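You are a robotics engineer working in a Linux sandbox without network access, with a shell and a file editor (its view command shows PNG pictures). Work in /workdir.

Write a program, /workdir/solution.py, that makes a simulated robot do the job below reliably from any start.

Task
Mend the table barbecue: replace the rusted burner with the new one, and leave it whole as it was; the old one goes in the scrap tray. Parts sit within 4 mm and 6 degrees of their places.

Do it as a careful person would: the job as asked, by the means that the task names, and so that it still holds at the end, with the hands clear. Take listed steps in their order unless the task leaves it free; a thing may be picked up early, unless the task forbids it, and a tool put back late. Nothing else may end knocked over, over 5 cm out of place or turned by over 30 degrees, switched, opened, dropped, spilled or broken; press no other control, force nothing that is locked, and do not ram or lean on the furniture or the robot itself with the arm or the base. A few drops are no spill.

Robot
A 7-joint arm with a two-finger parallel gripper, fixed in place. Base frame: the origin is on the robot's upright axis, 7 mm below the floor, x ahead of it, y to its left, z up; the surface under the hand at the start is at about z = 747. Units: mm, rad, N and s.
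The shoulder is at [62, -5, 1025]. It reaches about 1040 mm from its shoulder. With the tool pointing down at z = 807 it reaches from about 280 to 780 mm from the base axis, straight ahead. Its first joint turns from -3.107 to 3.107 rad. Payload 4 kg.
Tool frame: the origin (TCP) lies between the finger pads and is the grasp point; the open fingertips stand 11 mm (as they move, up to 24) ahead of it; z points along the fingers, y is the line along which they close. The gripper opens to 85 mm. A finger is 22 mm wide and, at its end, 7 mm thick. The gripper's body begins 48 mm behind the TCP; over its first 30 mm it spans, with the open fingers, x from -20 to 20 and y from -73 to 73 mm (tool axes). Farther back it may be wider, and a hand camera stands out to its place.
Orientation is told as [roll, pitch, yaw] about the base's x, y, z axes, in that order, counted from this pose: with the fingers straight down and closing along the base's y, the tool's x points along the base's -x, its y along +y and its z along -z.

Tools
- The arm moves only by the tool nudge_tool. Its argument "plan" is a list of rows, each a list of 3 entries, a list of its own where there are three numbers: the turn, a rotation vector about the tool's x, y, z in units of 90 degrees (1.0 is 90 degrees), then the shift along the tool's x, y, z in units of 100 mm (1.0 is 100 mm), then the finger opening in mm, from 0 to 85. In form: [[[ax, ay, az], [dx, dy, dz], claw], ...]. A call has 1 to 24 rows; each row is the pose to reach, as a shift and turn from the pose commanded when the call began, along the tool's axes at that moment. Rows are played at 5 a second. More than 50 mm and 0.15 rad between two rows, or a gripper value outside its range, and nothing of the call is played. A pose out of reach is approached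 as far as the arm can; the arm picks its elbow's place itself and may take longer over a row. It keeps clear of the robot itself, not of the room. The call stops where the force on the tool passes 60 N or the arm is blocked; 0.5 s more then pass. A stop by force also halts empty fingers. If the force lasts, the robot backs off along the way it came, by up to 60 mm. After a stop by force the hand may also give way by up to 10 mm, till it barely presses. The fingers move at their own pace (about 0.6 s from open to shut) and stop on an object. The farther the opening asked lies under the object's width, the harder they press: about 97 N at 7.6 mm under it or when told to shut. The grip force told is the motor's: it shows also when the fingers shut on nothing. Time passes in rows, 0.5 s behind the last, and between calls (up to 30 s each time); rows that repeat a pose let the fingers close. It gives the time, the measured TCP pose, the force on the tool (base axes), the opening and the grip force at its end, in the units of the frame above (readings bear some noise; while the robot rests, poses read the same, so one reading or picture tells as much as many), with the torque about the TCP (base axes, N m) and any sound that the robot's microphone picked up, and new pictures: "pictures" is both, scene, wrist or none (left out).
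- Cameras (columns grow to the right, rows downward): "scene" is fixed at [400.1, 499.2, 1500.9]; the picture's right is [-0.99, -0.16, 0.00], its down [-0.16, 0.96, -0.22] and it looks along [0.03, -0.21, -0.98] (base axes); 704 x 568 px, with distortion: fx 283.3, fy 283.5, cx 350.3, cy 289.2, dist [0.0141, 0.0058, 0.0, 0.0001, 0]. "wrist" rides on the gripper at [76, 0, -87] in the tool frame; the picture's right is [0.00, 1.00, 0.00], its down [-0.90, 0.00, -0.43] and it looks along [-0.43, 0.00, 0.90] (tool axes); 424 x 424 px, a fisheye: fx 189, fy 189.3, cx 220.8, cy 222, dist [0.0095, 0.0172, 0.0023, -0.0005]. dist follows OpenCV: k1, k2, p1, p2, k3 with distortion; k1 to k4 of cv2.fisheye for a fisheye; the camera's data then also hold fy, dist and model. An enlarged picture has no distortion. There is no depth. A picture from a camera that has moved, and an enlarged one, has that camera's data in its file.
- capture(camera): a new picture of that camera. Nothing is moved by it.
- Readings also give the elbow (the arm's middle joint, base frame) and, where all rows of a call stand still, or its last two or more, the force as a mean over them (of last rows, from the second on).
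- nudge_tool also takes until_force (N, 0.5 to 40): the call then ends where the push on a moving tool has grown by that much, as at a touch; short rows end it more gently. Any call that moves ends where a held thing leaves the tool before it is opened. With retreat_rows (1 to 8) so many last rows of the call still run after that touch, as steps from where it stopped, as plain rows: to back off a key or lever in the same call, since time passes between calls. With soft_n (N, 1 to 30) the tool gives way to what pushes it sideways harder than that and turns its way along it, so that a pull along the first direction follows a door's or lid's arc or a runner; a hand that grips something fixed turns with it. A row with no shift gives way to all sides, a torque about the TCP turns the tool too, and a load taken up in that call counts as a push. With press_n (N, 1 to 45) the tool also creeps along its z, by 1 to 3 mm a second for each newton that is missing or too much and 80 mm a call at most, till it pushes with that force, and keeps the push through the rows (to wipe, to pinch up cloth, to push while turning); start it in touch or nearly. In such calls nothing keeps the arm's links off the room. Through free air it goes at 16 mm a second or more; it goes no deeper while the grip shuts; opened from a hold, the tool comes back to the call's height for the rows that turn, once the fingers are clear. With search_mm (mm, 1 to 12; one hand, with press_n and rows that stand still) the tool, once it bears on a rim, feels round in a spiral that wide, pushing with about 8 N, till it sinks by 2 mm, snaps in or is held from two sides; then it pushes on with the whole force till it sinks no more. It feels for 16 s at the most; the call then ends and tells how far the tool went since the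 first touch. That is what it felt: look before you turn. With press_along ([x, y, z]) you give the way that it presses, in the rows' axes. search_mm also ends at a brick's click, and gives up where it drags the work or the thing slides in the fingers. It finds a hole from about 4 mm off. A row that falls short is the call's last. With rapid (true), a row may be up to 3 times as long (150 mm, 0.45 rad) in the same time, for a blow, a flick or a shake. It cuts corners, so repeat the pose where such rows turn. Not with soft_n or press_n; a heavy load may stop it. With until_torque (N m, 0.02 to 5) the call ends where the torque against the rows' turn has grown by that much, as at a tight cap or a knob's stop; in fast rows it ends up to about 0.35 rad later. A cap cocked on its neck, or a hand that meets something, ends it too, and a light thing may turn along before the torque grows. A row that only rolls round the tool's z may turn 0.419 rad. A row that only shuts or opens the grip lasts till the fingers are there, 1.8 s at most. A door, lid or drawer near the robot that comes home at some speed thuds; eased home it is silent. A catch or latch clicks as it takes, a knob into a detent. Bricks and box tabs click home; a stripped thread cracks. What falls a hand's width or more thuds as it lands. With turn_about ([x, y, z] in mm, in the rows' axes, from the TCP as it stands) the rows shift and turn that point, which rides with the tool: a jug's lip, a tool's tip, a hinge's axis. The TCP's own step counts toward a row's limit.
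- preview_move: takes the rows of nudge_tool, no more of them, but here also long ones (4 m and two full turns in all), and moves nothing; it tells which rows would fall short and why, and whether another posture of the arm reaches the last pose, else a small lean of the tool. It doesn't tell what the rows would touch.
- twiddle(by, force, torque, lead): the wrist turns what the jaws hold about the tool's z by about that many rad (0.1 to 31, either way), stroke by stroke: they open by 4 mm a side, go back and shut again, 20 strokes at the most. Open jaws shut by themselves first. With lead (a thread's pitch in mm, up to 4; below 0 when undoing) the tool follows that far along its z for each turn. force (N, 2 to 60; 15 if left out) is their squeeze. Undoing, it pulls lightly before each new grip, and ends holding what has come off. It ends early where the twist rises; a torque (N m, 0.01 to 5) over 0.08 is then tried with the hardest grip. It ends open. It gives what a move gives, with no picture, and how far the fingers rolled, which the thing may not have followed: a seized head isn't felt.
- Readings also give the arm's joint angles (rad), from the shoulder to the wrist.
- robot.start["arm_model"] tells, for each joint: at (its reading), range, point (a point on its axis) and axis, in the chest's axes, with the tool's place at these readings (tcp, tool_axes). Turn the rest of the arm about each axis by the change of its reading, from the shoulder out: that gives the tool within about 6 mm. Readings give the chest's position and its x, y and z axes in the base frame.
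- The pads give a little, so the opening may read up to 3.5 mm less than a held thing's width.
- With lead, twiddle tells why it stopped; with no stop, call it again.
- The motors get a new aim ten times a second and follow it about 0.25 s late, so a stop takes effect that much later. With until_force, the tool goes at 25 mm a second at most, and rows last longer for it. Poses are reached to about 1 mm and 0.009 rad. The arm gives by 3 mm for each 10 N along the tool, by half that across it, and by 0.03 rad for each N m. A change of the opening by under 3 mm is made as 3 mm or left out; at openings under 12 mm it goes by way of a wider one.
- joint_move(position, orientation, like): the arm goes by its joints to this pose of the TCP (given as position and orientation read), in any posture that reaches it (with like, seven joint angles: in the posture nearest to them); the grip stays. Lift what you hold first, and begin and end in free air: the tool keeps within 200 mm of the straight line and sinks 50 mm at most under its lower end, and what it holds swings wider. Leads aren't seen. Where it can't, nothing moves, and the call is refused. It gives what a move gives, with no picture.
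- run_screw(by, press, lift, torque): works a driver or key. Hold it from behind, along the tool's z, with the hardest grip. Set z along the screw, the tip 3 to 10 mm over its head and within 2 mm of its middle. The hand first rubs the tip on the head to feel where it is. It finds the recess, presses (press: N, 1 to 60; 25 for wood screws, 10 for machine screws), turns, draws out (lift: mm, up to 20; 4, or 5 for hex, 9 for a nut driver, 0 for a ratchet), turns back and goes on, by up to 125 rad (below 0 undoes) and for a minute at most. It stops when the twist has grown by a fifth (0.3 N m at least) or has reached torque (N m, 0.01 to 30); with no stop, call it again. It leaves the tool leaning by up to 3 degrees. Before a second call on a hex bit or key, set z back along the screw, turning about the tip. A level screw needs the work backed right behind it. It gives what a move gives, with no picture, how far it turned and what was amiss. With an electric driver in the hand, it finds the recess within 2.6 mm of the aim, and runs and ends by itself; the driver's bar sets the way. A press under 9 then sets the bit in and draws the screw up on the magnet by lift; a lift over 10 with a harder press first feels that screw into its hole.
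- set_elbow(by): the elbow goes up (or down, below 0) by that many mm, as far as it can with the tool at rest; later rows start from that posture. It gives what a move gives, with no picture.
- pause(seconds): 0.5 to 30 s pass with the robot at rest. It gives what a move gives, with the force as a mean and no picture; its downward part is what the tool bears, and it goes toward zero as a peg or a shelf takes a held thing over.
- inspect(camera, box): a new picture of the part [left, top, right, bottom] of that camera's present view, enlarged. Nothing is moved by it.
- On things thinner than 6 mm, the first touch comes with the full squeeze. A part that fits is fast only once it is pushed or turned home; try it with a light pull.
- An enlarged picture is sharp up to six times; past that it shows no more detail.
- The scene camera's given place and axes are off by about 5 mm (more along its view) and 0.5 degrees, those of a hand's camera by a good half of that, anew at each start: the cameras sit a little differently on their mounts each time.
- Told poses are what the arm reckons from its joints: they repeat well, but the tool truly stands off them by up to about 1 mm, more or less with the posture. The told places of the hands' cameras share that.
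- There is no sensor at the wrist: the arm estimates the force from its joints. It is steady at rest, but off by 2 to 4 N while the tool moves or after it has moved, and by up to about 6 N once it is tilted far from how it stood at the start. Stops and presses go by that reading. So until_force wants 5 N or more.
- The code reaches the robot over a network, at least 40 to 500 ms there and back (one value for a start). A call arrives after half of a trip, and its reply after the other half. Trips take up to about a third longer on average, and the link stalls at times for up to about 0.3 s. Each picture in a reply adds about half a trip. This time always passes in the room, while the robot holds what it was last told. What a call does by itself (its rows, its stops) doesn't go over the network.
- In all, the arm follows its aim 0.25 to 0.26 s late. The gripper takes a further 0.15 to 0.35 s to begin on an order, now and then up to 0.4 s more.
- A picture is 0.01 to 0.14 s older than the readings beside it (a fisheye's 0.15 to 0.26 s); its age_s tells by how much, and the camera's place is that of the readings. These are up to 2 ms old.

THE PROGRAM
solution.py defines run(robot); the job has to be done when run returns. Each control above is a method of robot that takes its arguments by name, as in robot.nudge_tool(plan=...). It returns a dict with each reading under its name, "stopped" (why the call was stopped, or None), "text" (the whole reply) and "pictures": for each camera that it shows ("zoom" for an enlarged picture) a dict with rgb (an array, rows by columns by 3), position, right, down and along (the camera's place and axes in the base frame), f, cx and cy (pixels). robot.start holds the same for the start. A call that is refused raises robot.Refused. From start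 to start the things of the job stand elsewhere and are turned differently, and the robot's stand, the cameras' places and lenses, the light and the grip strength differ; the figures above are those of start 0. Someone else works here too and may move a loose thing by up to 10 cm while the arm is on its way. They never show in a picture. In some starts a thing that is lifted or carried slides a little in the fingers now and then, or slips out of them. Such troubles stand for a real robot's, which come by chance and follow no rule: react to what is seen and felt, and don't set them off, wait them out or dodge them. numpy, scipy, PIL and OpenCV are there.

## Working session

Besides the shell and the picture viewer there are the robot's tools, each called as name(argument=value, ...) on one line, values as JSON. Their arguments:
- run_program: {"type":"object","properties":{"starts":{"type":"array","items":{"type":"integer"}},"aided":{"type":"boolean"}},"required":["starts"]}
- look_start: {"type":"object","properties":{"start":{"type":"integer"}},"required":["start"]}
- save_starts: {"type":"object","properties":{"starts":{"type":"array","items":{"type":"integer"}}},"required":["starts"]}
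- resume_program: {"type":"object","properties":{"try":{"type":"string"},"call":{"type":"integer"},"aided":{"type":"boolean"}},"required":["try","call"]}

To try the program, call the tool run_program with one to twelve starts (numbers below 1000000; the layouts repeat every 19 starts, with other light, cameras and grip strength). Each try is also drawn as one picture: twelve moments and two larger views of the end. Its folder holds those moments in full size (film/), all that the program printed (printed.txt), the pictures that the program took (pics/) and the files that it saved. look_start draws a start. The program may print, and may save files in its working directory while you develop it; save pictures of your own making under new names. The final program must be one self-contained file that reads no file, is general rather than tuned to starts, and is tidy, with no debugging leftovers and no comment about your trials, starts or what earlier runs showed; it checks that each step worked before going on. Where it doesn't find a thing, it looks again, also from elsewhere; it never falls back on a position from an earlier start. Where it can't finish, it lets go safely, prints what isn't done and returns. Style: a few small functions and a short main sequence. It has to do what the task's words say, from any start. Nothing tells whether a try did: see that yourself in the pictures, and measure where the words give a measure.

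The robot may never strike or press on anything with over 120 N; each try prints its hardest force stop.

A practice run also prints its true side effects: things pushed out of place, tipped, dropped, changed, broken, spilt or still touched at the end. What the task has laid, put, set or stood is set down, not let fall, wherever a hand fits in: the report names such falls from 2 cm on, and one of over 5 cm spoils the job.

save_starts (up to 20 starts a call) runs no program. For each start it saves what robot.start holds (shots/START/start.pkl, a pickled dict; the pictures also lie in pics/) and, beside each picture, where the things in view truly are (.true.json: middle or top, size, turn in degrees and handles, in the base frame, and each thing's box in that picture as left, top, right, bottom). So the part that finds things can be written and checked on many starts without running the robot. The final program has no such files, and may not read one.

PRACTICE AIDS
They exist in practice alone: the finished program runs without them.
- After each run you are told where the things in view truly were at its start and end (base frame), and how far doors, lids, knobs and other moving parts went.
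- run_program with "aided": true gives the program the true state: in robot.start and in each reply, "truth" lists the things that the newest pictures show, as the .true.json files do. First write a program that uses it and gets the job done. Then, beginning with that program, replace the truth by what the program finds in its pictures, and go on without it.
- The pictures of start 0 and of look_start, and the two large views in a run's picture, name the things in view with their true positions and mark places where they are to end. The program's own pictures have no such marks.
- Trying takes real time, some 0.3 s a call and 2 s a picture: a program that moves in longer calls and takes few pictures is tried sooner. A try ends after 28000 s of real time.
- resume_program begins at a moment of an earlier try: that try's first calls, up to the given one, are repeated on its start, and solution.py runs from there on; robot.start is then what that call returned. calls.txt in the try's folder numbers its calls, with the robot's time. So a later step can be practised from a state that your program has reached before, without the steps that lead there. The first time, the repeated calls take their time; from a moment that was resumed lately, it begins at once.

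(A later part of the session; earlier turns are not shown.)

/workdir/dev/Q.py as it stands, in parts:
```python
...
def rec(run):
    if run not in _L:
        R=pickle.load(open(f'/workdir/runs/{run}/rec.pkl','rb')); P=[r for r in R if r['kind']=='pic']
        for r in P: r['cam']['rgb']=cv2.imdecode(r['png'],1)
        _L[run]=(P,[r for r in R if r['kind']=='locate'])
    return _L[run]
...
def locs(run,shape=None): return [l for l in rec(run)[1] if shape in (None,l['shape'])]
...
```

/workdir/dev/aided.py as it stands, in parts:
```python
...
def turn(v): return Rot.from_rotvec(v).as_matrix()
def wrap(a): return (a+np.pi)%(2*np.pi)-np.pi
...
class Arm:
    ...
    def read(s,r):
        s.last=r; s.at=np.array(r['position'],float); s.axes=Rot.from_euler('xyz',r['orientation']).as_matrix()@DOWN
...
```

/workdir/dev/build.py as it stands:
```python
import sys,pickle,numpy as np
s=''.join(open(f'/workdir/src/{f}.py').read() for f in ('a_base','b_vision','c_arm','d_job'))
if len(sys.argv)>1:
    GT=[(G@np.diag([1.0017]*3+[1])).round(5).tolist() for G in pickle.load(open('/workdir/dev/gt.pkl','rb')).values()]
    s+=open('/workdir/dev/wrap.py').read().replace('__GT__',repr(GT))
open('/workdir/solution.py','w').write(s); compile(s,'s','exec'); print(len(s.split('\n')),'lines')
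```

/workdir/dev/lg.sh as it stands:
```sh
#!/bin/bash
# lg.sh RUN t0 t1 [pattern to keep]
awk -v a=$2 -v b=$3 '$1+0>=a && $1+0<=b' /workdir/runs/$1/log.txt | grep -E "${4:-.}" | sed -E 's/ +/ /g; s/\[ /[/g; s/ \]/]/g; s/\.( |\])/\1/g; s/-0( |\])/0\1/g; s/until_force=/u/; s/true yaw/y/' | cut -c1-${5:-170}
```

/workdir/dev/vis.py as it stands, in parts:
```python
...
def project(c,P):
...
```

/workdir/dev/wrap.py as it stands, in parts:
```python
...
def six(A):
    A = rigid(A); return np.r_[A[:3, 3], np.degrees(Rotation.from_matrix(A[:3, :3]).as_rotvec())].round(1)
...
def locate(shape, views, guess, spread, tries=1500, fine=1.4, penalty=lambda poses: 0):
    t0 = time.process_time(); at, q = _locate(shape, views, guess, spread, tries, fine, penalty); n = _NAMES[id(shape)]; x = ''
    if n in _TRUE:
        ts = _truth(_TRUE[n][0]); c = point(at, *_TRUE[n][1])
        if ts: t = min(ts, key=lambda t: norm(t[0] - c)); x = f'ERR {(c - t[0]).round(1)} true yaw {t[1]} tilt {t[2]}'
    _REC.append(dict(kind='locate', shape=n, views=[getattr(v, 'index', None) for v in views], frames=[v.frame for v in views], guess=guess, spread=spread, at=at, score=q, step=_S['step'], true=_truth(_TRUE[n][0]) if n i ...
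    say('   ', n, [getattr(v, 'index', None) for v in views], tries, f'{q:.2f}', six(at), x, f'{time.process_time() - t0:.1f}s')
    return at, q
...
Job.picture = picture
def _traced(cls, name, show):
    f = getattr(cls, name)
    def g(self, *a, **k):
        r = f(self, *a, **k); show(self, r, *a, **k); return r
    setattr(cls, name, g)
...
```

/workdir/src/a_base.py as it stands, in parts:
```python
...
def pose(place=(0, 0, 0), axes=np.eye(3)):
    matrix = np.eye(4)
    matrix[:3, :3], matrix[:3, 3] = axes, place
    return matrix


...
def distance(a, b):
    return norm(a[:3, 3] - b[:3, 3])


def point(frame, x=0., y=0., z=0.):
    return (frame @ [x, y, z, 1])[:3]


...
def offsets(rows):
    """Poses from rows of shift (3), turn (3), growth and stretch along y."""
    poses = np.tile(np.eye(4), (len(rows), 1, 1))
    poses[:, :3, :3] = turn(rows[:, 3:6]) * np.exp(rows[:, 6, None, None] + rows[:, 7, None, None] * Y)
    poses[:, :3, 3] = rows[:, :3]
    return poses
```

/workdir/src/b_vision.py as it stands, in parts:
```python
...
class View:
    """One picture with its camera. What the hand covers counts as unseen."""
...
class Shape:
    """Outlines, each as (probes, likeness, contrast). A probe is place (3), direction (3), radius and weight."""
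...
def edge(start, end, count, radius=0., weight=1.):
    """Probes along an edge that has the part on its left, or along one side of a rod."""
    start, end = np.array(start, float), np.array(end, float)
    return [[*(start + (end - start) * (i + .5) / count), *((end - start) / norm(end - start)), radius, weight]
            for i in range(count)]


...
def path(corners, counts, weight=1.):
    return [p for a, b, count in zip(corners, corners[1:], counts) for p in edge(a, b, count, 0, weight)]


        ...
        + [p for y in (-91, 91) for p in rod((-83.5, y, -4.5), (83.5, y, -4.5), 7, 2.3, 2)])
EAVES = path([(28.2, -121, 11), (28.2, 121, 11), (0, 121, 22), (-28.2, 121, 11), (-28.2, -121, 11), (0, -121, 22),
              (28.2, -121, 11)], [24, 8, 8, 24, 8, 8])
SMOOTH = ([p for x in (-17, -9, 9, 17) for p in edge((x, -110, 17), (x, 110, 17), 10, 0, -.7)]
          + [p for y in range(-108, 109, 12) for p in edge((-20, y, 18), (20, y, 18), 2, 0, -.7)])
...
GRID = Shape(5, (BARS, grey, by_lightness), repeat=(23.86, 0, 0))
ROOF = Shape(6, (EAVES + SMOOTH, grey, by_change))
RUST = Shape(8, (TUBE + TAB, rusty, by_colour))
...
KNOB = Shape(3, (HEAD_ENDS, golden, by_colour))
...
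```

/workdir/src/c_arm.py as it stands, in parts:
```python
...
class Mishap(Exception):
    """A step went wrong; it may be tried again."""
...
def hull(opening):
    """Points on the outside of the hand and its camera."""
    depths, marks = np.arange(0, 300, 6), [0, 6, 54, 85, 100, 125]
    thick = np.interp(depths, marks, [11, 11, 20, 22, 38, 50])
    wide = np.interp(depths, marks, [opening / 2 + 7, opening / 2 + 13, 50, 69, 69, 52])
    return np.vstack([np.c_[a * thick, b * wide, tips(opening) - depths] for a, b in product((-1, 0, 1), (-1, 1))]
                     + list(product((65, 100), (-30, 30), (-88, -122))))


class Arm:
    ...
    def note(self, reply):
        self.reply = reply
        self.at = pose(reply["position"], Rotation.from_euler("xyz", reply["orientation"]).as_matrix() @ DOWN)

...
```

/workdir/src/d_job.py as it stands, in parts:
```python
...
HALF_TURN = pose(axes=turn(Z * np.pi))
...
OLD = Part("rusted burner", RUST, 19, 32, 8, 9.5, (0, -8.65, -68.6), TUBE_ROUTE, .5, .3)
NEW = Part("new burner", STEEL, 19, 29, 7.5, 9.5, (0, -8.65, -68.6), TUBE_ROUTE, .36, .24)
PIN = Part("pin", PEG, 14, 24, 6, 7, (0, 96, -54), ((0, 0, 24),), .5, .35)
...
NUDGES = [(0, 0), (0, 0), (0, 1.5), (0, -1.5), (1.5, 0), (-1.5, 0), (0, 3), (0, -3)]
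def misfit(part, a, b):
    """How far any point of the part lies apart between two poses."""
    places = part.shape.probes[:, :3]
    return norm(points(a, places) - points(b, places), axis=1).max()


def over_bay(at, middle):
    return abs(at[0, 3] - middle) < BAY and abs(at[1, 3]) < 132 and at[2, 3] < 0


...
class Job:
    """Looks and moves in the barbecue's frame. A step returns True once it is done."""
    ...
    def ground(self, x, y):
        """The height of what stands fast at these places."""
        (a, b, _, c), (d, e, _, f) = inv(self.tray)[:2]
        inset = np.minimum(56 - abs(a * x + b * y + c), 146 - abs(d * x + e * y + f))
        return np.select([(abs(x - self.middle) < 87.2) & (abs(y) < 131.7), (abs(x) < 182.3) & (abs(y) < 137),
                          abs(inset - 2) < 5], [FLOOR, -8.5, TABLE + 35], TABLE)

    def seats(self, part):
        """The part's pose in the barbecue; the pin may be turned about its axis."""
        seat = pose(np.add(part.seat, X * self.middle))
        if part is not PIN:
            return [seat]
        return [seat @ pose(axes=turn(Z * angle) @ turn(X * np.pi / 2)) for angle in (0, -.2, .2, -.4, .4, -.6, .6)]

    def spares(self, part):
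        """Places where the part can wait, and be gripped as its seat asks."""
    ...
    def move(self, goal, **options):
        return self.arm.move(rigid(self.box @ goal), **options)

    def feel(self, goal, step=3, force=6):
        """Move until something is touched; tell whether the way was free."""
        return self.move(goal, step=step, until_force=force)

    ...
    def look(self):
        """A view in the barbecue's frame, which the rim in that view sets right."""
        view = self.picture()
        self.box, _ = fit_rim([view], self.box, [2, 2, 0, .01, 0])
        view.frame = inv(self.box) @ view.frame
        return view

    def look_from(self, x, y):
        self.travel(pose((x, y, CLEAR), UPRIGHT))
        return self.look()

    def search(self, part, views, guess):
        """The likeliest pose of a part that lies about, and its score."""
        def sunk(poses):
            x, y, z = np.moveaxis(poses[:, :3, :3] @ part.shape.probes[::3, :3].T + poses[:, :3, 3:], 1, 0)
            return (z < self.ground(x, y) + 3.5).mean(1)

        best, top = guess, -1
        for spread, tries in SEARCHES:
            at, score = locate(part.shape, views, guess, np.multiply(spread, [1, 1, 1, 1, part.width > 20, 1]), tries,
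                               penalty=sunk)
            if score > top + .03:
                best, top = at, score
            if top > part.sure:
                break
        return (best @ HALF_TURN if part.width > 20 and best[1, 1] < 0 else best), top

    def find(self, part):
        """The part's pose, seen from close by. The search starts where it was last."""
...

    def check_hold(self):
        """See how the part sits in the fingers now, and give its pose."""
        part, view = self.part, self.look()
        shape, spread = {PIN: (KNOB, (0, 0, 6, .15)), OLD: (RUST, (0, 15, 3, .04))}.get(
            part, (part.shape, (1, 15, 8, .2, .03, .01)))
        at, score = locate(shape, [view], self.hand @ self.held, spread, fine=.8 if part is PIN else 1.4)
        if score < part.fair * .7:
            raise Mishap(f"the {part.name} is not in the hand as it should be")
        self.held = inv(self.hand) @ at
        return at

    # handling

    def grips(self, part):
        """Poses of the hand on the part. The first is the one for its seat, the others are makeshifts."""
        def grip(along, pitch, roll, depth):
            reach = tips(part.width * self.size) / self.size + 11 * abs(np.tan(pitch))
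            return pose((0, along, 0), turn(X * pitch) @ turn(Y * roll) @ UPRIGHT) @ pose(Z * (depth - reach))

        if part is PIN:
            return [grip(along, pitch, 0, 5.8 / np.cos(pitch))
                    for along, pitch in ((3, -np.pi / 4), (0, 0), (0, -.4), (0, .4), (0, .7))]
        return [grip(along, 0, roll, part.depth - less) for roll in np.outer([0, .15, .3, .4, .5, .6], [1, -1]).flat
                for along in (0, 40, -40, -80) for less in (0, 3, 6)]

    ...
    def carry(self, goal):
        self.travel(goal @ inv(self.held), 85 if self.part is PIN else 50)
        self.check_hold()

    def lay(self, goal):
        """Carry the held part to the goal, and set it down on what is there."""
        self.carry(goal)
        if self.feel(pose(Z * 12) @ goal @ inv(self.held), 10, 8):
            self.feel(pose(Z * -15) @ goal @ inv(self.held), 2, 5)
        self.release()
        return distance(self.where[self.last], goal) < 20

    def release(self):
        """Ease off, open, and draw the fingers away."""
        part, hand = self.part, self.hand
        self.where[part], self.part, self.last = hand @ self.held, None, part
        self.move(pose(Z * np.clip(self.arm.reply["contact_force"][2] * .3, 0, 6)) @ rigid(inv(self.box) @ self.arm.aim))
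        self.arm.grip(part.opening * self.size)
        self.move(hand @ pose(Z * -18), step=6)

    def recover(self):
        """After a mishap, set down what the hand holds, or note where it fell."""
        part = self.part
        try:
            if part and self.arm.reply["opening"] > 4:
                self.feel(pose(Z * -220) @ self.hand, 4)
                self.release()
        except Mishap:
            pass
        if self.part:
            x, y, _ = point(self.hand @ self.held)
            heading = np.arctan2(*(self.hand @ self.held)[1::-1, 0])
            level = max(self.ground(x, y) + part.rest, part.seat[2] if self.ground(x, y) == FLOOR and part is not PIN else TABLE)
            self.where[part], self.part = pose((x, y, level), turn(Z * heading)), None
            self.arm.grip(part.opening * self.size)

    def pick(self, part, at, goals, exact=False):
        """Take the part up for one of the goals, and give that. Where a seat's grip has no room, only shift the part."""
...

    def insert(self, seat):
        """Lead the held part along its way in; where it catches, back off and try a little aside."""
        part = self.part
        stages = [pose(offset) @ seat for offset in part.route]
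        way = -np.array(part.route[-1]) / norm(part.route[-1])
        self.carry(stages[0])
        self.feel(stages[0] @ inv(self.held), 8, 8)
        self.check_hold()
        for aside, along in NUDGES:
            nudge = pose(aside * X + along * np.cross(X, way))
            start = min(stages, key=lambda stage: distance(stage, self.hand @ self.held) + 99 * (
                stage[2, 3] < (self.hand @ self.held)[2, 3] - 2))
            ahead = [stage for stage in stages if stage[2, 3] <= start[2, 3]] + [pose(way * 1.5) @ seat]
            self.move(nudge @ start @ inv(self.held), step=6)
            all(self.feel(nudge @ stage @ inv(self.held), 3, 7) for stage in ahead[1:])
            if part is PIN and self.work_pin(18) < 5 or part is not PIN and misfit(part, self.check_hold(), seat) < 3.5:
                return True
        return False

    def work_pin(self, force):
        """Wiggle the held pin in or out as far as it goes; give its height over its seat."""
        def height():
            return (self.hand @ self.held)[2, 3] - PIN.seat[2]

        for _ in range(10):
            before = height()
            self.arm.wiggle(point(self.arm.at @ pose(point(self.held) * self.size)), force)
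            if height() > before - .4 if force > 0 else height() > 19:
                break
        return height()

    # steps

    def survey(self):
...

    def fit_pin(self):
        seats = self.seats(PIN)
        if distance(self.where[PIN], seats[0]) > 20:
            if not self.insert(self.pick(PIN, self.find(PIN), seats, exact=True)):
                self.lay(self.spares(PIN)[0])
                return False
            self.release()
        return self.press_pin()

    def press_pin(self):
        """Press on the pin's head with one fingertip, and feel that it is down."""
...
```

View /workdir/pics/a.png

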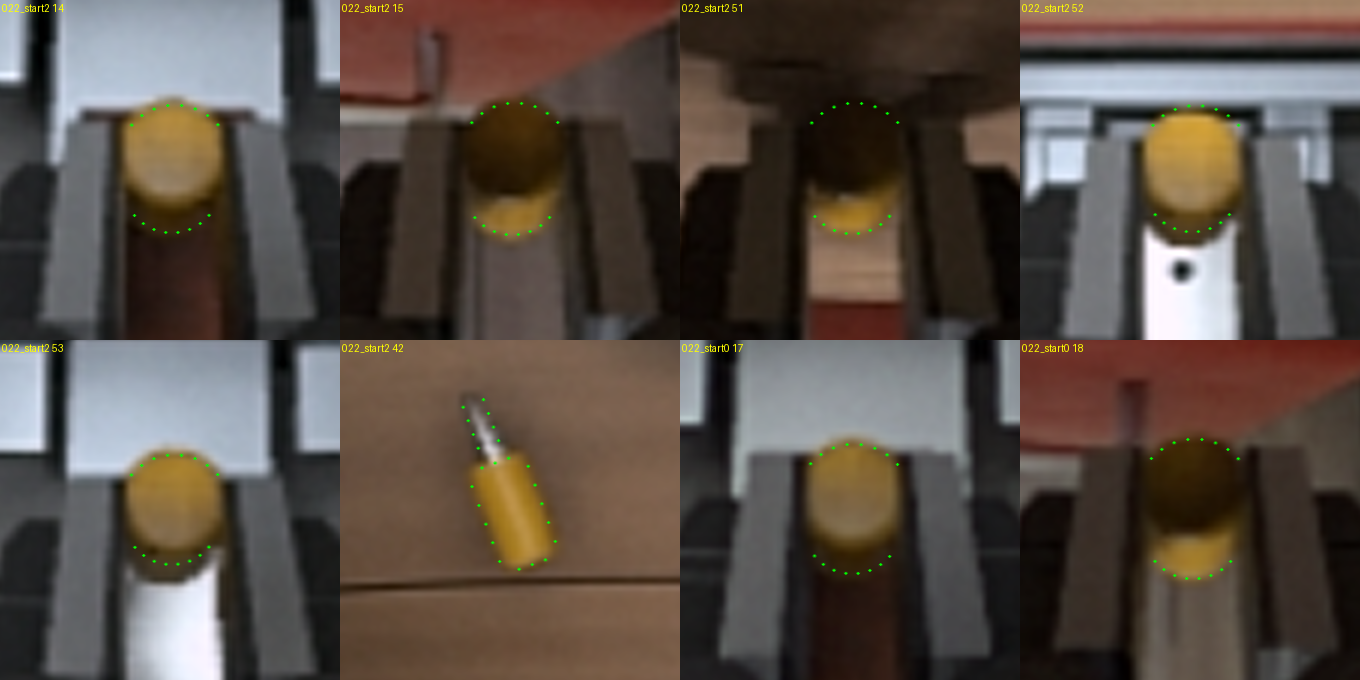

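```bash
cd /workdir && python3 - <<'EOF'
def sub(f,*pairs):
    s=open(f).read()
    for a,b in zip(pairs[::2],pairs[1::2]):
        assert s.count(a)==1,(s.count(a),a)
        s=s.replace(a,b)
    open(f,'w').write(s)
open('dev/ed.py','w').write('''def sub(f,*pairs):
    s=open(f).read()
    for a,b in zip(pairs[::2],pairs[1::2]):
        assert s.count(a)==1,(s.count(a),a)
        s=s.replace(a,b)
    open(f,'w').write(s)
def fn(f,name,new):
    import re
    s=open(f).read()
    m=re.search(r'^( *)def '+name+r'\\(.*?\\n(?=\\n+(\\1(def|@|#|class) ?|\\S)|\\Z)',s,re.S|re.M); assert m,name
    open(f,'w').write(s[:m.start()]+new.lstrip('\\n')+s[m.end():])
A,B,C,D=[f'/workdir/src/{f}.py' for f in ('a_base','b_vision','c_arm','d_job')]
''')
import sys; sys.path.insert(0,'dev')
from ed import *
sub(B,'''EAVES = path([(28.2, -121, 11), (28.2, 121, 11), (0, 121, 22), (-28.2, 121, 11), (-28.2, -121, 11), (0, -121, 22),
              (28.2, -121, 11)], [24, 8, 8, 24, 8, 8])
''','''EAVES = edge((28.2, -121, 11), (28.2, 121, 11), 24) + edge((-28.2, 121, 11), (-28.2, -121, 11), 24)
GABLES = [p for end in (1, -1) for p in path([(18 * end, 121 * end, 15), (0, 121 * end, 22), (-18 * end, 121 * end, 15)],
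                                             [7, 7])]
''','''ROOF = Shape(6, (EAVES + SMOOTH, grey, by_change))''','''ROOF = Shape(6, (EAVES + SMOOTH, grey, by_change), (GABLES, grey, by_shine))''')
sub(C,'[opening / 2 + 7, opening / 2 + 13, 50, 69, 69, 52]','[opening / 2 + 7, opening / 2 + 12, 49, 67.5, 67.5, 50]')
sub(D,'STEEL, 19, 29, 7.5','STEEL, 19, 26, 7.5',
'np.outer([0, .15, .3, .4, .5, .6], [1, -1]).flat','np.outer(np.arange(0, .6, .06), [1, -1]).flat',
'for less in (0, 3, 6)]','for less in (0, 2, 4, 6)]',
'''        return (best @ HALF_TURN''','''        flat = self.levelled(part, best)
        if misfit(part, best, flat) < 9:
            best, _ = locate(part.shape, views, flat, (4, 4, 0, 0, 0, .05))
        return (best @ HALF_TURN''',
'''    def seats(self, part):''','''    def levelled(self, part, at):
        """This pose, laid flat on the ground under it."""
        x, y, _ = point(at)
        return pose((x, y, self.ground(x, y) + part.rest), turn(Z * np.arctan2(at[1, 0], at[0, 0])))

    def seats(self, part):''',
'''    def look_from(self, x, y):''','''    def enlarge(self, view, at):
        middle = np.ravel(view.project(point(at)[None]))
        box = np.int32(np.r_[middle - 35, middle + 35]).tolist()
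        large = View(self.robot.inspect(camera="wrist", box=box)["pictures"]["zoom"], self.white)
        large.frame = view.frame @ inv(View(view.picture).frame) @ large.frame
        return large

    def look_from(self, x, y):''')
fn(D,'check_hold','''
    def check_hold(self):
        """See how the part sits in the fingers now, and give its pose."""
        part, view = self.part, self.look()
        guess = self.hand @ self.held
        if part is PIN:
            at, score = locate(KNOB, [self.enlarge(view, guess)], guess, (0, 0, 6, .2), fine=.5)
        else:
            at, score = locate(part.shape, [view], guess, (0, 15, 3, .04) if part is OLD else (1, 15, 8, .2, .03, .01))
        if score < part.fair * .7:
            raise Mishap(f"the {part.name} is not in the hand as it should be")
        self.held = inv(self.hand) @ at
        return at
''')
fn(D,'recover','''
    def recover(self):
        """After a mishap, set down what the hand holds, or note where it fell."""
        part = self.part
        self.arm.note(self.robot.pause(seconds=1))
        try:
            if part and self.arm.reply["opening"] > 4:
                self.feel(pose(Z * -220) @ self.hand, 4)
                self.release()
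        except Mishap:
            pass
        if self.part:
            self.where[part], self.part = self.levelled(part, self.hand @ self.held), None
            if over_bay(self.where[part], self.middle) and part is not PIN:
                self.where[part][2, 3] = part.seat[2]
            self.arm.grip(part.opening * self.size)
''')
fn(D,'insert','''
    def insert(self, seat):
        """Lead the held part along its way in; where it catches, back off and try a little aside."""
        part = self.part
        stages = [pose(offset) @ seat for offset in part.route]
        way = -np.array(part.route[-1]) / norm(part.route[-1])
        self.carry(stages[0])
        self.feel(stages[0] @ inv(self.held), 8, 8)
        at = self.check_hold()
        for aside, along in NUDGES:
            nudge = pose(aside * X + along * np.cross(X, way))
            passed = max(1, sum(stage[2, 3] > at[2, 3] - 3 for stage in stages))
            self.move(nudge @ stages[passed - 1] @ inv(self.held), step=6)
            all(self.feel(nudge @ stage @ inv(self.held), 3, 7) for stage in stages[passed:] + [seat])
            at = self.check_hold()
            if misfit(part, at, seat) < 3.5:
                self.feel(seat @ inv(self.held))
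                return

    def find_hole(self, seat):
        """Touch the burner's tab with the held pin, then probe for the place where the pin goes deeper."""
        def touch(x, y, height):
            above = pose((x, y, height)) @ seat @ inv(self.held)
            self.move(above, step=5)
            self.feel(pose(Z * -22) @ above, 1.5, 5)
            return (self.hand @ self.held)[2, 3] - seat[2, 3]

        self.carry(seat)
        self.feel(pose(Z * 30) @ seat @ inv(self.held), 8, 8)
        self.check_hold()
        tab = touch(8, 0, 30)
        return any(touch(x, y, tab + 4) < tab - 2 for x, y in NUDGES[1:])
''')
fn(D,'fit_pin','''
    def fit_pin(self):
        seats = self.seats(PIN)
        if distance(self.where[PIN], seats[0]) > 20:
            if not self.find_hole(self.pick(PIN, self.find(PIN), seats, exact=True)) or self.work_pin(16) > 9:
                self.lay(self.spares(PIN)[0])
                raise Mishap("the pin does not go into its hole")
            self.release()
        return self.press_pin()
''')
sub('dev/wrap.py','def _traced(','''def enlarge(self, view, at):
    middle = np.ravel(view.project(point(at)[None])); r = self.robot.inspect(camera='wrist', box=np.int32(np.r_[middle - 35, middle + 35]).tolist()); c = r['pictures']['zoom']
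    v = View(c, self.white); v.frame = view.frame @ inv(View(view.picture).frame) @ v.frame; v.index = sum(x['kind'] == 'pic' for x in _REC)
    _REC.append(dict(kind='pic', tag=_S['step'], truth=_S['truth'], hand=self.arm.at, opening=None, white=self.white, mount=self.mount, box=self.box, G=_S['G'], held=self.held, cam={k: c[k] for k in c if k != 'rgb'}, png=cv2.imencode('.png', c['rgb'])[1]))
    return v
Job.enlarge = enlarge
def _traced(''')
EOF
python3 dev/build.py dev; grep -n "    def \|^def " src/d_job.py | awk '{print $3}' | cut -d'(' -f1 | tr '\n' ' '
cat > dev/ev.py <<'EOF'
from Q import *
# ev.py SHAPE glob [v]
OFF={'GRID':(0,0,-4.2),'ROOF':(0,0,11),'PEG':(0,-9,0),'KNOB':(0,-9,0)}
def cases(shape,pat):
    for d in sorted(sum([glob.glob(f'/workdir/runs/{p}/rec.pkl') for p in pat.split()],[])):
        run=d.split('/')[-2]; seen=set()
        for l in locs(run,shape):
            if not l['true'] or tuple(l['views']) in seen: continue
            seen.add(tuple(l['views'])); c,yaw,tilt=min(l['true'],key=lambda t:norm(t[0]-point(l['at'])))
            yield run,l,c,yaw,tilt
def evaluate(name,shape,pat,verbose=False,fine=1.4):
    groups={}; rng=np.random.default_rng(0)
    for run,l,c,yaw,tilt in cases(name,pat):
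        if tilt>1: continue
        G=pose(c,turn(Z*np.radians(yaw)))@pose(-np.array(OFF.get(name,(0,0,0)))); V=[view(run,i) for i in l['views']]
        sp=np.r_[l['spread'],np.zeros(8-len(l['spread']))]
        T,q=locate(shape,V,G@offsets((rng.uniform(-.2,.2,8)*sp)[None])[0],sp,3000 if len(V)>1 else 1500,fine)
        key=('find' if len(V)>1 else 'hand', 'stack' if c[0]<0 else 'table' if c[0]>182 else 'bay', 'high' if c[2]>20 else 'low'); e=six(inv(G)@T)
        groups.setdefault(key,[]).append(np.r_[e,q])
        if verbose and (norm(e[:3])>verbose): print('  ',run,l['views'],key,e,round(q,2))
    for k,E in sorted(groups.items()):
        E=np.array(E); print(*k,len(E),'mean',E.mean(0)[:6].round(1),'sd',E.std(0)[:6].round(1),'score',E[:,6].min().round(2),E[:,6].mean().round(2))
if __name__=='__main__': evaluate(sys.argv[1],globals()[sys.argv[1]],sys.argv[2],float(sys.argv[3]) if len(sys.argv)>3 else 0)
EOF
python3 dev/ev.py ROOF '022*' 2.5
```

```text
1025 lines
a, middle): __init__ size hand ground levelled seats spares move feel travel above has_room picture look enlarge look_from search sunk find find_tray check_hold grips grip choose take lift_out carry lay release recover pick insert find_hole touch work_pin height survey calibrate remounted take_off draw_pin scrap fit fit_pin press_pin attempt     022_start2 [13] ('hand', 'stack', 'high') [ 0.4 -1.7  2.4  2.5  0.  -0.9] 0.18
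find bay low 2 mean [ 0.1  1.6  0.  -1.2  0.2  0.2] sd [0.  0.2 0.2 0.1 0.6 0.1] score 0.34 0.34
hand bay low 2 mean [-0.4  0.3 -1.1 -0.1  0.2  0.2] sd [0.2 1.3 0.2 1.1 0.2 0.1] score 0.25 0.25
hand stack high 1 mean [ 0.4 -1.7  2.4  2.5  0.  -0.9] sd [0. 0. 0. 0. 0. 0.] score 0.18 0.18
```

run_program(starts=[0,2,1,5], aided=true)

```text
start 0: the program ran to its end; ended at 595 s after 301 calls; force stops 0; side effects: none; picture: runs/023_start0/film.png
truly, at the start (base frame, mm): burner middle [190.0, 583.0, 802.0], turned -45.0 degrees; burner middle [415.0, 409.0, 756.0], turned -42.0 degrees; flame tent middle [196.0, 589.0, 833.0], turned -45.0 degrees; flame tent middle [312.0, 473.0, 833.0], turned -45.0 degrees; wire grate middle [196.0, 589.0, 851.0], turned -45.0 degrees; wire grate middle [312.0, 473.0, 851.0], turned -45.0 degrees; scrap top [517.0, 252.0, 751.0], turned -33.0 degrees; scrap tray middle [517.0, 252.0, 764.0], turned -33.0 degrees; second barbecue dial middle [209.0, 370.0, 803.0], turned to 0.0 degrees (shut 0.0, open 90.0); table barbecue middle [250.0, 527.0, 806.0], turned -45.0 degrees
truly, at the end (base frame, mm): burner middle [308.0, 469.0, 802.0], turned -45.0 degrees; flame tent middle [196.0, 589.0, 833.0], turned -45.0 degrees; flame tent middle [197.0, 592.0, 879.0], turned -19.0 degrees; wire grate middle [196.0, 589.0, 851.0], turned -45.0 degrees; wire grate middle [198.0, 588.0, 863.0], turned -45.0 degrees; burner pin middle [11.0, 712.0, 753.0], turned -150.0 degrees; rusted burner middle [516.0, 252.0, 760.0], turned -33.0 degrees; scrap top [517.0, 252.0, 751.0], turned -33.0 degrees; second barbecue dial middle [212.0, 371.0, 803.0], turned to 0.0 degrees (shut 0.0, open 90.0); table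 barbecue middle [251.0, 528.0, 806.0], turned -45.0 degrees; first barbecue dial middle [94.0, 486.0, 803.0], turned to 0.0 degrees (shut 0.0, open 90.0); scrap tray middle [517.0, 252.0, 764.0], turned -33.0 degrees; leaflet middle [689.0, 586.0, 876.0], turned -46.0 degrees
truly, parts that move: second barbecue dial turns from 0 (shut) to 90 (open) degrees: 0 at the start, 0 to 0 on the way, 0 at the end; first barbecue dial turns from 0 (shut) to 90 (open) degrees: 0 at the start, 0 to 0 on the way, 0 at the end
118 MISHAP draw_pin : the part slipped out
134 MISHAP draw_pin : the part slipped out
149 MISHAP draw_pin : the fingers missed the pin
166 MISHAP draw_pin : there is no room to grip the pin
222 draw_pin x 5
306 MISHAP fit new burner : the fingers missed the new burner
330 MISHAP fit new burner : something is in the way to the new burner
391 fit new burner x 4
493 MISHAP fit_pin : the pin does not go into its hole
535 MISHAP fit_pin : the fingers missed the pin
556 MISHAP fit_pin : there is no room to grip the pin
562 MISHAP fit_pin : there is no room to grip the pin
568 MISHAP fit_pin : there is no room to grip the pin
573 MISHAP fit_pin : there is no room to grip the pin
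578 MISHAP fit_pin : there is no room to grip the pin
584 MISHAP fit_pin : there is no room to grip the pin
587 fit_pin x 8
Stopped, as there is no room to grip the pin. Not done: pin the burner; put the flame tent back; put the grate back
594 END grate[-87   1  -2]0/0 tent[-91   3  15]26/0 burner[ 89  -6 -69]0/0 pin[-327  -48 -122]-105/90 burner[ 417  -12 -115]12/0 tray[ 418  -12 -110]12/0

start 2: the program ran to its end; ended at 816 s after 346 calls; force stops 0; side effects: none; picture: runs/023_start2/film.png
truly, at the start (base frame, mm): burner middle [317.0, 450.0, 745.0], turned 137.0 degrees; flame tent middle [60.0, 625.0, 823.0], turned -42.0 degrees; flame tent middle [185.0, 513.0, 823.0], turned -42.0 degrees; wire grate middle [60.0, 625.0, 842.0], turned -42.0 degrees; wire grate middle [185.0, 513.0, 842.0], turned -42.0 degrees; scrap top [395.0, 317.0, 740.0], turned -52.0 degrees; second barbecue dial middle [86.0, 403.0, 793.0], turned to 0.0 degrees (shut 0.0, open 90.0); table barbecue middle [119.0, 565.0, 796.0], turned -42.0 degrees; first barbecue dial middle [-39.0, 515.0, 793.0], turned to 0.0 degrees (shut 0.0, open 90.0); scrap tray middle [395.0, 317.0, 753.0], turned -52.0 degrees
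truly, at the end (base frame, mm): burner middle [176.0, 501.0, 792.0], turned -42.0 degrees; flame tent middle [60.0, 624.0, 823.0], turned -42.0 degrees; flame tent middle [63.0, 625.0, 871.0], turned -17.0 degrees; wire grate middle [60.0, 624.0, 842.0], turned -42.0 degrees; wire grate middle [61.0, 623.0, 854.0], turned -42.0 degrees; burner pin middle [254.0, 587.0, 797.0], turned -42.0 degrees; rusted burner middle [394.0, 316.0, 749.0], turned -51.0 degrees; scrap top [395.0, 317.0, 740.0], turned -52.0 degrees; table barbecue middle [119.0, 564.0, 796.0], turned -42.0 degrees; scrap tray middle [395.0, 317.0, 753.0], turned -52.0 degrees; leaflet middle [572.0, 605.0, 876.0], turned -45.0 degrees
truly, parts that move: second barbecue dial turns from 0 (shut) to 90 (open) degrees: 0 at the start, 0 to 0 on the way, 0 at the end; first barbecue dial turns from 0 (shut) to 90 (open) degrees: 0 at the start, 0 to 0 on the way, 0 at the end
136 MISHAP draw_pin : the part slipped out
171 MISHAP draw_pin : the way up is blocked
236 draw_pin x 3
359 MISHAP fit new burner : the new burner needs a new grip
446 fit new burner x 3
554 MISHAP fit_pin : the pin does not go into its hole
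604 MISHAP fit_pin : the part slipped out
809 fit_pin x 8
Stopped, as the part slipped out. Not done: pin the burner; put the flame tent back; put the grate back
815 END grate[-87  -1  -2]-0/0 tent[-87   2  16]25/0 burner[ 91 -16 -69]-0/0 pin[ 92 108 -63]-0/90 burner[ 397   -7 -115]-9/0 tray[ 397   -6 -110]-10/0

start 1: the program ran to its end; ended at 458 s after 262 calls; force stops 0; side effects: none; picture: runs/023_start1/film.png
truly, at the start (base frame, mm): burner middle [206.0, 633.0, 805.0], turned -46.0 degrees; burner middle [477.0, 389.0, 754.0], turned -49.0 degrees; flame tent middle [212.0, 639.0, 838.0], turned -46.0 degrees; flame tent middle [338.0, 511.0, 838.0], turned -46.0 degrees; wire grate middle [212.0, 639.0, 858.0], turned -46.0 degrees; wire grate middle [338.0, 511.0, 858.0], turned -46.0 degrees; scrap top [554.0, 273.0, 748.0], turned -41.0 degrees; second barbecue dial middle [225.0, 400.0, 806.0], turned to 0.0 degrees (shut 0.0, open 90.0); scrap tray middle [554.0, 273.0, 763.0], turned -41.0 degrees; table barbecue middle [271.0, 570.0, 809.0], turned -46.0 degrees; first barbecue dial middle [99.0, 528.0, 806.0], turned to 0.0 degrees (shut 0.0, open 90.0)
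truly, at the end (base frame, mm): burner middle [330.0, 505.0, 805.0], turned -45.0 degrees; flame tent middle [212.0, 639.0, 838.0], turned -46.0 degrees; flame tent middle [215.0, 640.0, 888.0], turned -21.0 degrees; wire grate middle [212.0, 639.0, 858.0], turned -46.0 degrees; wire grate middle [214.0, 639.0, 871.0], turned -46.0 degrees; burner pin middle [402.0, 541.0, 786.0], turned -87.0 degrees; rusted burner middle [554.0, 270.0, 758.0], turned -41.0 degrees; scrap top [554.0, 273.0, 748.0], turned -41.0 degrees; table barbecue middle [271.0, 571.0, 809.0], turned -46.0 degrees; first barbecue dial middle [100.0, 529.0, 806.0], turned to 0.0 degrees (shut 0.0, open 90.0); scrap tray middle [554.0, 273.0, 763.0], turned -41.0 degrees; leaflet middle [746.0, 555.0, 887.0], turned -44.0 degrees
truly, parts that move: second barbecue dial turns from 0 (shut) to 90 (open) degrees: 0 at the start, 0 to 0 on the way, 0 at the end; first barbecue dial turns from 0 (shut) to 90 (open) degrees: 0 at the start, 0 to 0 on the way, 0 at the end
123 MISHAP draw_pin : the part slipped out
158 MISHAP draw_pin : the fingers missed the pin
224 draw_pin x 3
300 MISHAP fit new burner : the new burner has moved
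358 fit new burner x 3
417 MISHAP fit_pin : the part slipped out
426 MISHAP fit_pin : there is no room to grip the pin
430 MISHAP fit_pin : there is no room to grip the pin
435 MISHAP fit_pin : there is no room to grip the pin
439 MISHAP fit_pin : there is no room to grip the pin
443 MISHAP fit_pin : there is no room to grip the pin
447 MISHAP fit_pin : there is no room to grip the pin
451 MISHAP fit_pin : there is no room to grip the pin
453 fit_pin x 8
Stopped, as there is no room to grip the pin. Not done: pin the burner; put the flame tent back; put the grate back
458 END grate[-89   1  -2]-0/0 tent[-89   3  15]24/0 burner[ 88 -10 -68]0/0 pin[113  67 -87]-42/90 burner[ 413  -14 -115]4/0 tray[ 411  -12 -110]4/0

start 5: the program ran to its end; ended at 677 s after 373 calls; force stops 0; side effects: none; picture: runs/023_start5/film.png
truly, at the start (base frame, mm): burner middle [365.0, 325.0, 759.0], turned -56.0 degrees; flame tent middle [163.0, 611.0, 843.0], turned -52.0 degrees; flame tent middle [274.0, 472.0, 843.0], turned -52.0 degrees; wire grate middle [163.0, 611.0, 862.0], turned -52.0 degrees; wire grate middle [274.0, 472.0, 862.0], turned -52.0 degrees; scrap top [495.0, 244.0, 754.0], turned -42.0 degrees; first barbecue dial middle [40.0, 514.0, 811.0], turned to 0.0 degrees (shut 0.0, open 90.0); second barbecue dial middle [151.0, 375.0, 811.0], turned to 0.0 degrees (shut 0.0, open 90.0)
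truly, at the end (base frame, mm): burner middle [269.0, 467.0, 810.0], turned -52.0 degrees; flame tent middle [163.0, 611.0, 843.0], turned -52.0 degrees; flame tent middle [164.0, 610.0, 893.0], turned -26.0 degrees; wire grate middle [163.0, 611.0, 862.0], turned -52.0 degrees; wire grate middle [165.0, 612.0, 875.0], turned -52.0 degrees; burner pin middle [376.0, 511.0, 757.0], turned -95.0 degrees; rusted burner middle [478.0, 223.0, 763.0], turned -43.0 degrees; scrap top [495.0, 244.0, 754.0], turned -42.0 degrees; table barbecue middle [214.0, 538.0, 814.0], turned -52.0 degrees; scrap tray middle [495.0, 244.0, 768.0], turned -42.0 degrees; leaflet middle [678.0, 498.0, 888.0], turned -58.0 degrees
truly, parts that move: first barbecue dial turns from 0 (shut) to 90 (open) degrees: 0 at the start, 0 to 0 on the way, 0 at the end; second barbecue dial turns from 0 (shut) to 90 (open) degrees: 0 at the start, 0 to 0 on the way, 0 at the end
265 MISHAP fit_pin : the fingers missed the pin
306 MISHAP fit_pin : the fingers missed the pin
347 MISHAP fit_pin : the fingers missed the pin
456 MISHAP fit_pin : the pin does not go into its hole
564 MISHAP fit_pin : the pin does not go into its hole
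607 MISHAP fit_pin : the part slipped out
644 MISHAP fit_pin : the pin is not to be seen
667 MISHAP fit_pin : the pin is not to be seen
669 fit_pin x 8
Stopped, as the pin is not to be seen. Not done: pin the burner; put the flame tent back; put the grate back
677 END grate[-89   2  -3]-0/0 tent[-88   0  15]26/0 burner[ 91  -7 -68]-0/0 pin[ 123  105 -122]-43/90 burner[ 414    5 -116]9/0 tray[ 408   32 -111]10/0
```

```bash
cd /workdir && dev/lg.sh 023_start0 108 150 | cut -c1-135; echo; dev/lg.sh 023_start1 110 124 | cut -c1-135; echo; dev/lg.sh 023_start2 116 137 | cut -c1-135; echo; dev/lg.sh 023_start5 100 160 'KNOB|press|STOP' | cut -c1-135; head -c 1500 runs/023_start0/calls.txt | tail -c 500
```

```text
 109.5 > [89.6 62.5 129.4 44.9 0.1 -0.3] F [0 1 -2] M [0.1 0.3 0] o 21.6 
 109.5 swing [0.5, 0.62, -1.06, 1.92, 1.63, 0.84, -1.71] like [0.46, 0.61, -1.11, 1.95, 1.63, 0.86, -1.71]
 110.7 > [88.9 62.1 62.9 45.2 -0.1 0.2] F [-1 0 -1] M [0.2 0 -0.1] o 21.6 
 114.3 > [90.3 62.6 -17.9 45.1 -0.1 0.2] F [0 -1 -1] M [0.2 0.1 0] o 21.6 u10 
 116.3 > [90.1 75.6 -29.5 45.1 -0.2 0.1] F [-1 0 -2] M [0.2 0 0] o 21.6 u6 
 118.1 MISHAP draw_pin : the part slipped out
 119.9 STEP draw_pin 2
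 121.2 > [89.2 73.3 -25.9 45.3 -0.1 0.3] F [-2 0 -1] M [0.2 -0.2 -0.2] o 22.1 
 125.2 > [88.3 74 62.6 45.4 -0.2 0.3] F [-1 0 -2] M [0.2 0 -0.2] o 22.1 u15 
 126.2 > [90 62.2 62.3 45 0.1 0.1] F [-1 0 -1] M [0.3 -0.1 -0.2] o 22.1 
 129.9 > [88.9 62.4 -17.7 45 0.2 0.2] F [-1 1 -1] M [0.1 0 -0.1] o 22.1 u10 
 131.9 > [90.3 74.7 -31 45 0 -0.3] F [-1 0 -2] M [0.3 0 0] o 22.1 u6 
 133.7 MISHAP draw_pin : the part slipped out
 135.5 STEP draw_pin 3
 136.9 > [87 73.6 -26.4 45.4 0.1 -0.1] F [-2 -1 -1] M [0.2 -0.2 -0.2] o 22.1 
 140.9 > [87 74.1 61.6 45.4 0.1 -0.1] F [-2 -1 -2] M [0.4 -0.1 -0.2] o 22.1 u15 
 141.9 > [90 62.9 61.3 45.4 0.1 -0.1] F [-1 1 -2] M [0.1 0 -0.1] o 22.1 
 145.6 > [89.7 62.7 -18.1 45 -0.3 0] F [0 1 -2] M [0.1 0.1 0.1] o 22.1 u10 
 147.7 > [89.8 75.5 -30.2 45.1 -0.3 -0.1] F [0 0 -1] M [0.2 0 0] o 22.1 u6 
 149.0 > [89.3 74.5 -25.5 45.3 0.2 0.1] F [-1 -3 4] M [0.3 0 -0.1] o 0.0 SHORT [0.616, 0.934, -0.892, 2.021, 2.142, 0.953, -2.129]
 149.0 MISHAP draw_pin : the fingers missed the pin

 112.9 > [90.2 76.7 49.2 44.8 -0.2 -0.2] F [0 0 -1] M [0.1 0.2 0.4] o 13.7 press_n=12 heard: pop 
 114.9 > [90.1 76.3 85.2 44.8 -0.2 -0.3] F [0 0 0] M [0.1 0 0.2] o 13.7 u15 
 120.3 > [-197.8 -50 84.1 29 -50.7 140.4] F [0 2 0] M [-0.1 0 0.1] o 13.7 
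 122.6 MISHAP draw_pin : the part slipped out

 116.9 > [90.2 62.8 62.7 45 -0.1 0.1] F [0 0 -2] M [0.1 0 0.3] o 22.4 
 120.7 > [90.1 63.8 -17.4 45 -0.2 0.1] F [-1 -1 -2] M [0.2 -0.1 0.1] o 22.4 u10 
 122.7 > [89.9 76.3 -30.4 45 0.2 -0.2] F [0 -1 -3] M [0.2 -0.1 0.2] o 22.4 u6 
 124.4 > [89.2 76.1 -30.4 45 0.5 -0.1] F [-2 -1 -3] M [0.2 0 0.2] o 12.8 
 124.4 KNOB [15] 1500 0.97 [89.9 95.9 -53.7 89.7 0.4 -0.3] ERR [-0.6 -1.1 -0.5] y -0.1 tilt 1 0.1s
 130.6 > [90.5 76.2 -28.4 44.8 0.3 -0.1] F [-1 0 -13] M [0 0.1 0.1] o 12.8 press_n=12 
 135.5 MISHAP draw_pin : the part slipped out

 104.9 KNOB [15] 1500 0.71 [88.5 95.9 -54 90.9 0.1 -0.2] ERR [-1.7 -0.3 0.3] y -0.4 tilt 1 0.1s
 110.1 > [89.3 73.3 28.3 45 0.1 0] F [3 -4 -2] M [0.7 0.4 0.2] o 13.6 press_n=12 heard: pop 
 120.6 KNOB [17] 1500 0.74 [-301.3 -70.2 63.2 -0.5 2.9 -160.3] ERR [-1.3 -3.1 1.8] y -163.4 tilt 91 0.0s
 130.8 > [-294.2 -89.6 -98.5 -10.6 60.1 -149.9] F [2 -4 1] M [0.4 0.1 0] o 13.6 STOP u5 
90.5 s nudge_tool
52 92.3 s nudge_tool
53 92.5 s capture
54 94.0 s nudge_tool
55 96.1 s nudge_tool
56 97.1 s nudge_tool
57 98.5 s nudge_tool
58 99.8 s nudge_tool
59 101.7 s nudge_tool
60 102.9 s nudge_tool
61 104.0 s nudge_tool
62 109.5 s joint_move
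63 110.7 s nudge_tool
64 114.3 s nudge_tool
65 116.3 s nudge_tool
66 118.1 s nudge_tool
67 119.9 s pause
68 121.2 s nudge_tool
69 125.2 s nudge_tool
70 126.2 s nudge_tool
71 129.9 s nudge_tool
72 131.9 s nudge_tool
73 133.7 s nudge_tool
74 135.5 s pa
```

```bash
cd /workdir && dev/lg.sh 023_start5 235 610 'KNOB|PEG.* 3000 |press|STOP|MISH| o 0.0' | cut -c1-135
```

```text
 244.5 PEG [35, 36] 3000 0.50 [-296.3 -67.7 -112.2 -0.3 0.1 -164.3] ERR [1.6 -2.1 9.5] y -164.4 tilt 90 0.2s
 265.0 > [-288.9 -88.3 -77.2 -8.5 58.5 -154] F [3 -3 0] M [0.5 0.2 0.1] o 0.0 
 265.0 MISHAP fit_pin : the fingers missed the pin
 285.3 PEG [37, 38] 3000 0.49 [-296.3 -68.4 -115.9 0.1 -0.4 -164.4] ERR [1.7 -2.8 5.8] y -164.4 tilt 90 0.2s
 306.1 > [-288.1 -88.4 -78.6 -8.3 60.4 -153.8] F [2 -2 -1] M [0.4 0.4 0.1] o 0.0 
 306.1 MISHAP fit_pin : the fingers missed the pin
 326.2 PEG [39, 40] 3000 0.48 [-296.7 -67.2 -112.9 0 -0.1 -164] ERR [1.2 -1.6 8.8] y -164.4 tilt 90 0.2s
 346.8 > [-288.9 -86.4 -69.7 -7.6 55.9 -155.3] F [3 -3 0] M [0.4 0.3 0.3] o 0.0 
 346.8 MISHAP fit_pin : the fingers missed the pin
 367.1 PEG [41, 42] 3000 0.47 [-296.3 -67.6 -119.1 0.1 -0.6 -164.2] ERR [1.6 -2 2.6] y -164.4 tilt 90 0.2s
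 388.8 KNOB [44] 1500 0.35 [-296.7 -67.9 -120.5 0.1 -0.5 -164.6] ERR [1.3 -2.3 1.2] y -162.4 tilt 90 0.0s
 404.6 KNOB [46] 1500 0.72 [92.3 94.5 62 98.5 0.3 -0.1] ERR [0.2 3.5 3.5] y -13.4 tilt 2 0.0s
 408.7 KNOB [48] 1500 0.87 [88.5 95.2 -24.4 91.4 -0.4 -0.1] ERR [-1.4 2.7 2.7] y -13.4 tilt 9 0.0s
 412.6 > [97.4 80.5 -8.6 35.3 0.2 -0.1] F [2 -3 0] M [0.5 0.4 0.1] o 13.6 STOP u5 
 415.5 > [89.8 80.8 -8.4 34.7 -0.3 0.1] F [3 -4 -1] M [0.7 0.5 0.2] o 13.6 STOP u5 
 417.9 > [90.1 81.2 -8.8 35.2 0.2 -0.1] F [4 -3 2] M [0.3 0.8 0.2] o 13.6 STOP u5 
 420.5 > [89.4 79.2 -8.7 35.2 0.2 -0.1] F [4 -3 -1] M [0.6 0.6 0.2] o 13.6 STOP u5 
 423.1 > [91.8 80.7 -8.7 35.2 -0.3 0] F [2 -4 0] M [0.6 0.4 0.1] o 13.6 STOP u5 
 425.7 > [88.8 79.8 -8.8 35.1 0.1 -0.1] F [3 -4 -1] M [0.7 0.6 0.2] o 13.6 STOP u5 
 428.4 > [89.2 83.7 -8.6 35.1 0.1 -0.2] F [1 -4 1] M [0.4 0.4 0.1] o 13.6 STOP u5 
 431.1 > [89.9 77.8 -8.7 35 -0.2 0.5] F [3 -3 1] M [0.4 0.5 0.2] o 13.6 STOP u5 
 442.8 KNOB [50] 1500 0.89 [-302.4 -69.1 71.6 -3.1 15.8 -159.9] ERR [0.9 -4.6 2.5] y -158.4 tilt 101 0.0s
 452.9 > [-294.6 -90.7 -102 -10.2 60.6 -150] F [2 -2 0] M [0.3 0.4 0] o 13.6 STOP u5 
 455.9 MISHAP fit_pin : the pin does not go into its hole
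 475.4 PEG [51, 52] 3000 0.43 [-303.1 -67 -119.1 0.2 -0.6 -161.5] ERR [0.9 -1.5 2.6] y -160.4 tilt 90 0.2s
 497.0 KNOB [54] 1500 0.49 [-302.6 -67.9 -120.4 0 0 -162.1] ERR [1.5 -2.4 1.3] y -158.4 tilt 90 0.0s
 512.7 KNOB [56] 1500 0.77 [90.8 94.8 63.3 98.8 -0.3 -0.1] ERR [-0.3 1.9 2.8] y -0.4 tilt 3 0.0s
 516.8 KNOB [58] 1500 0.74 [89 96.6 -23.9 91.7 -0.1 0.1] ERR [-0.8 2.7 2.2] y 2.6 tilt 9 0.0s
 520.3 > [97.3 79.6 -8.6 34.9 0.2 0] F [3 -3 0] M [0.5 0.5 0.3] o 13.6 STOP u5 
 523.1 > [89.7 79.8 -8.4 34.9 0.2 0] F [2 -3 -1] M [0.4 0.4 0.1] o 13.6 STOP u5 
 525.4 > [90.4 81.8 -8.4 34.9 -0.3 0.2] F [1 -2 -1] M [0.3 0.2 0.2] o 13.6 STOP u5 
 528.1 > [89.7 77.7 -8.8 35.3 0.2 -0.1] F [1 -1 -1] M [0.3 0.2 0.2] o 13.6 STOP u5 
 530.9 > [91.1 80.1 -8.4 34.7 -0.2 0.1] F [3 -3 0] M [0.3 0.5 0.3] o 13.6 STOP u5 
 533.4 > [88.3 79.6 -8.7 35 0.2 -0.1] F [2 -2 0] M [0.4 0.4 0.1] o 13.6 STOP u5 
 536.0 > [90.3 82.7 -8.5 35 -0.2 0] F [3 -4 0] M [0.6 0.5 0.4] o 13.6 STOP u5 
 538.6 > [89.9 77 -8.4 34.9 0.1 -0.2] F [3 -2 0] M [0.4 0.4 0.2] o 13.6 STOP u5 
 550.5 KNOB [60] 1500 0.70 [-302 -70.6 70.7 -2.3 14.7 -159.7] ERR [1 -4.7 2.5] y -160.4 tilt 101 0.1s
 560.5 > [-294.6 -90.6 -102 -10.8 61.5 -149.7] F [1 -3 0] M [0.5 0.2 -0.2] o 13.6 STOP u5 
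 563.5 MISHAP fit_pin : the pin does not go into its hole
 582.9 PEG [61, 62] 3000 0.50 [-301.1 -66.2 -113 -0.2 0.3 -160.6] ERR [1.4 -0.9 8.7] y -160.4 tilt 90 0.2s
 604.0 KNOB [64] 1500 0.75 [-301.4 -65.7 -120.2 0.1 -1.1 -159.7] ERR [0.9 -0.5 1.4] y -160.4 tilt 90 0.0s
 607.2 MISHAP fit_pin : the part slipped out
```

```bash
cd /workdir && python3 dev/Q.py "023_start5:15,17,44,46,48,50,56,58 023_start2:15" 5 .7
```

```text
(no output)
```

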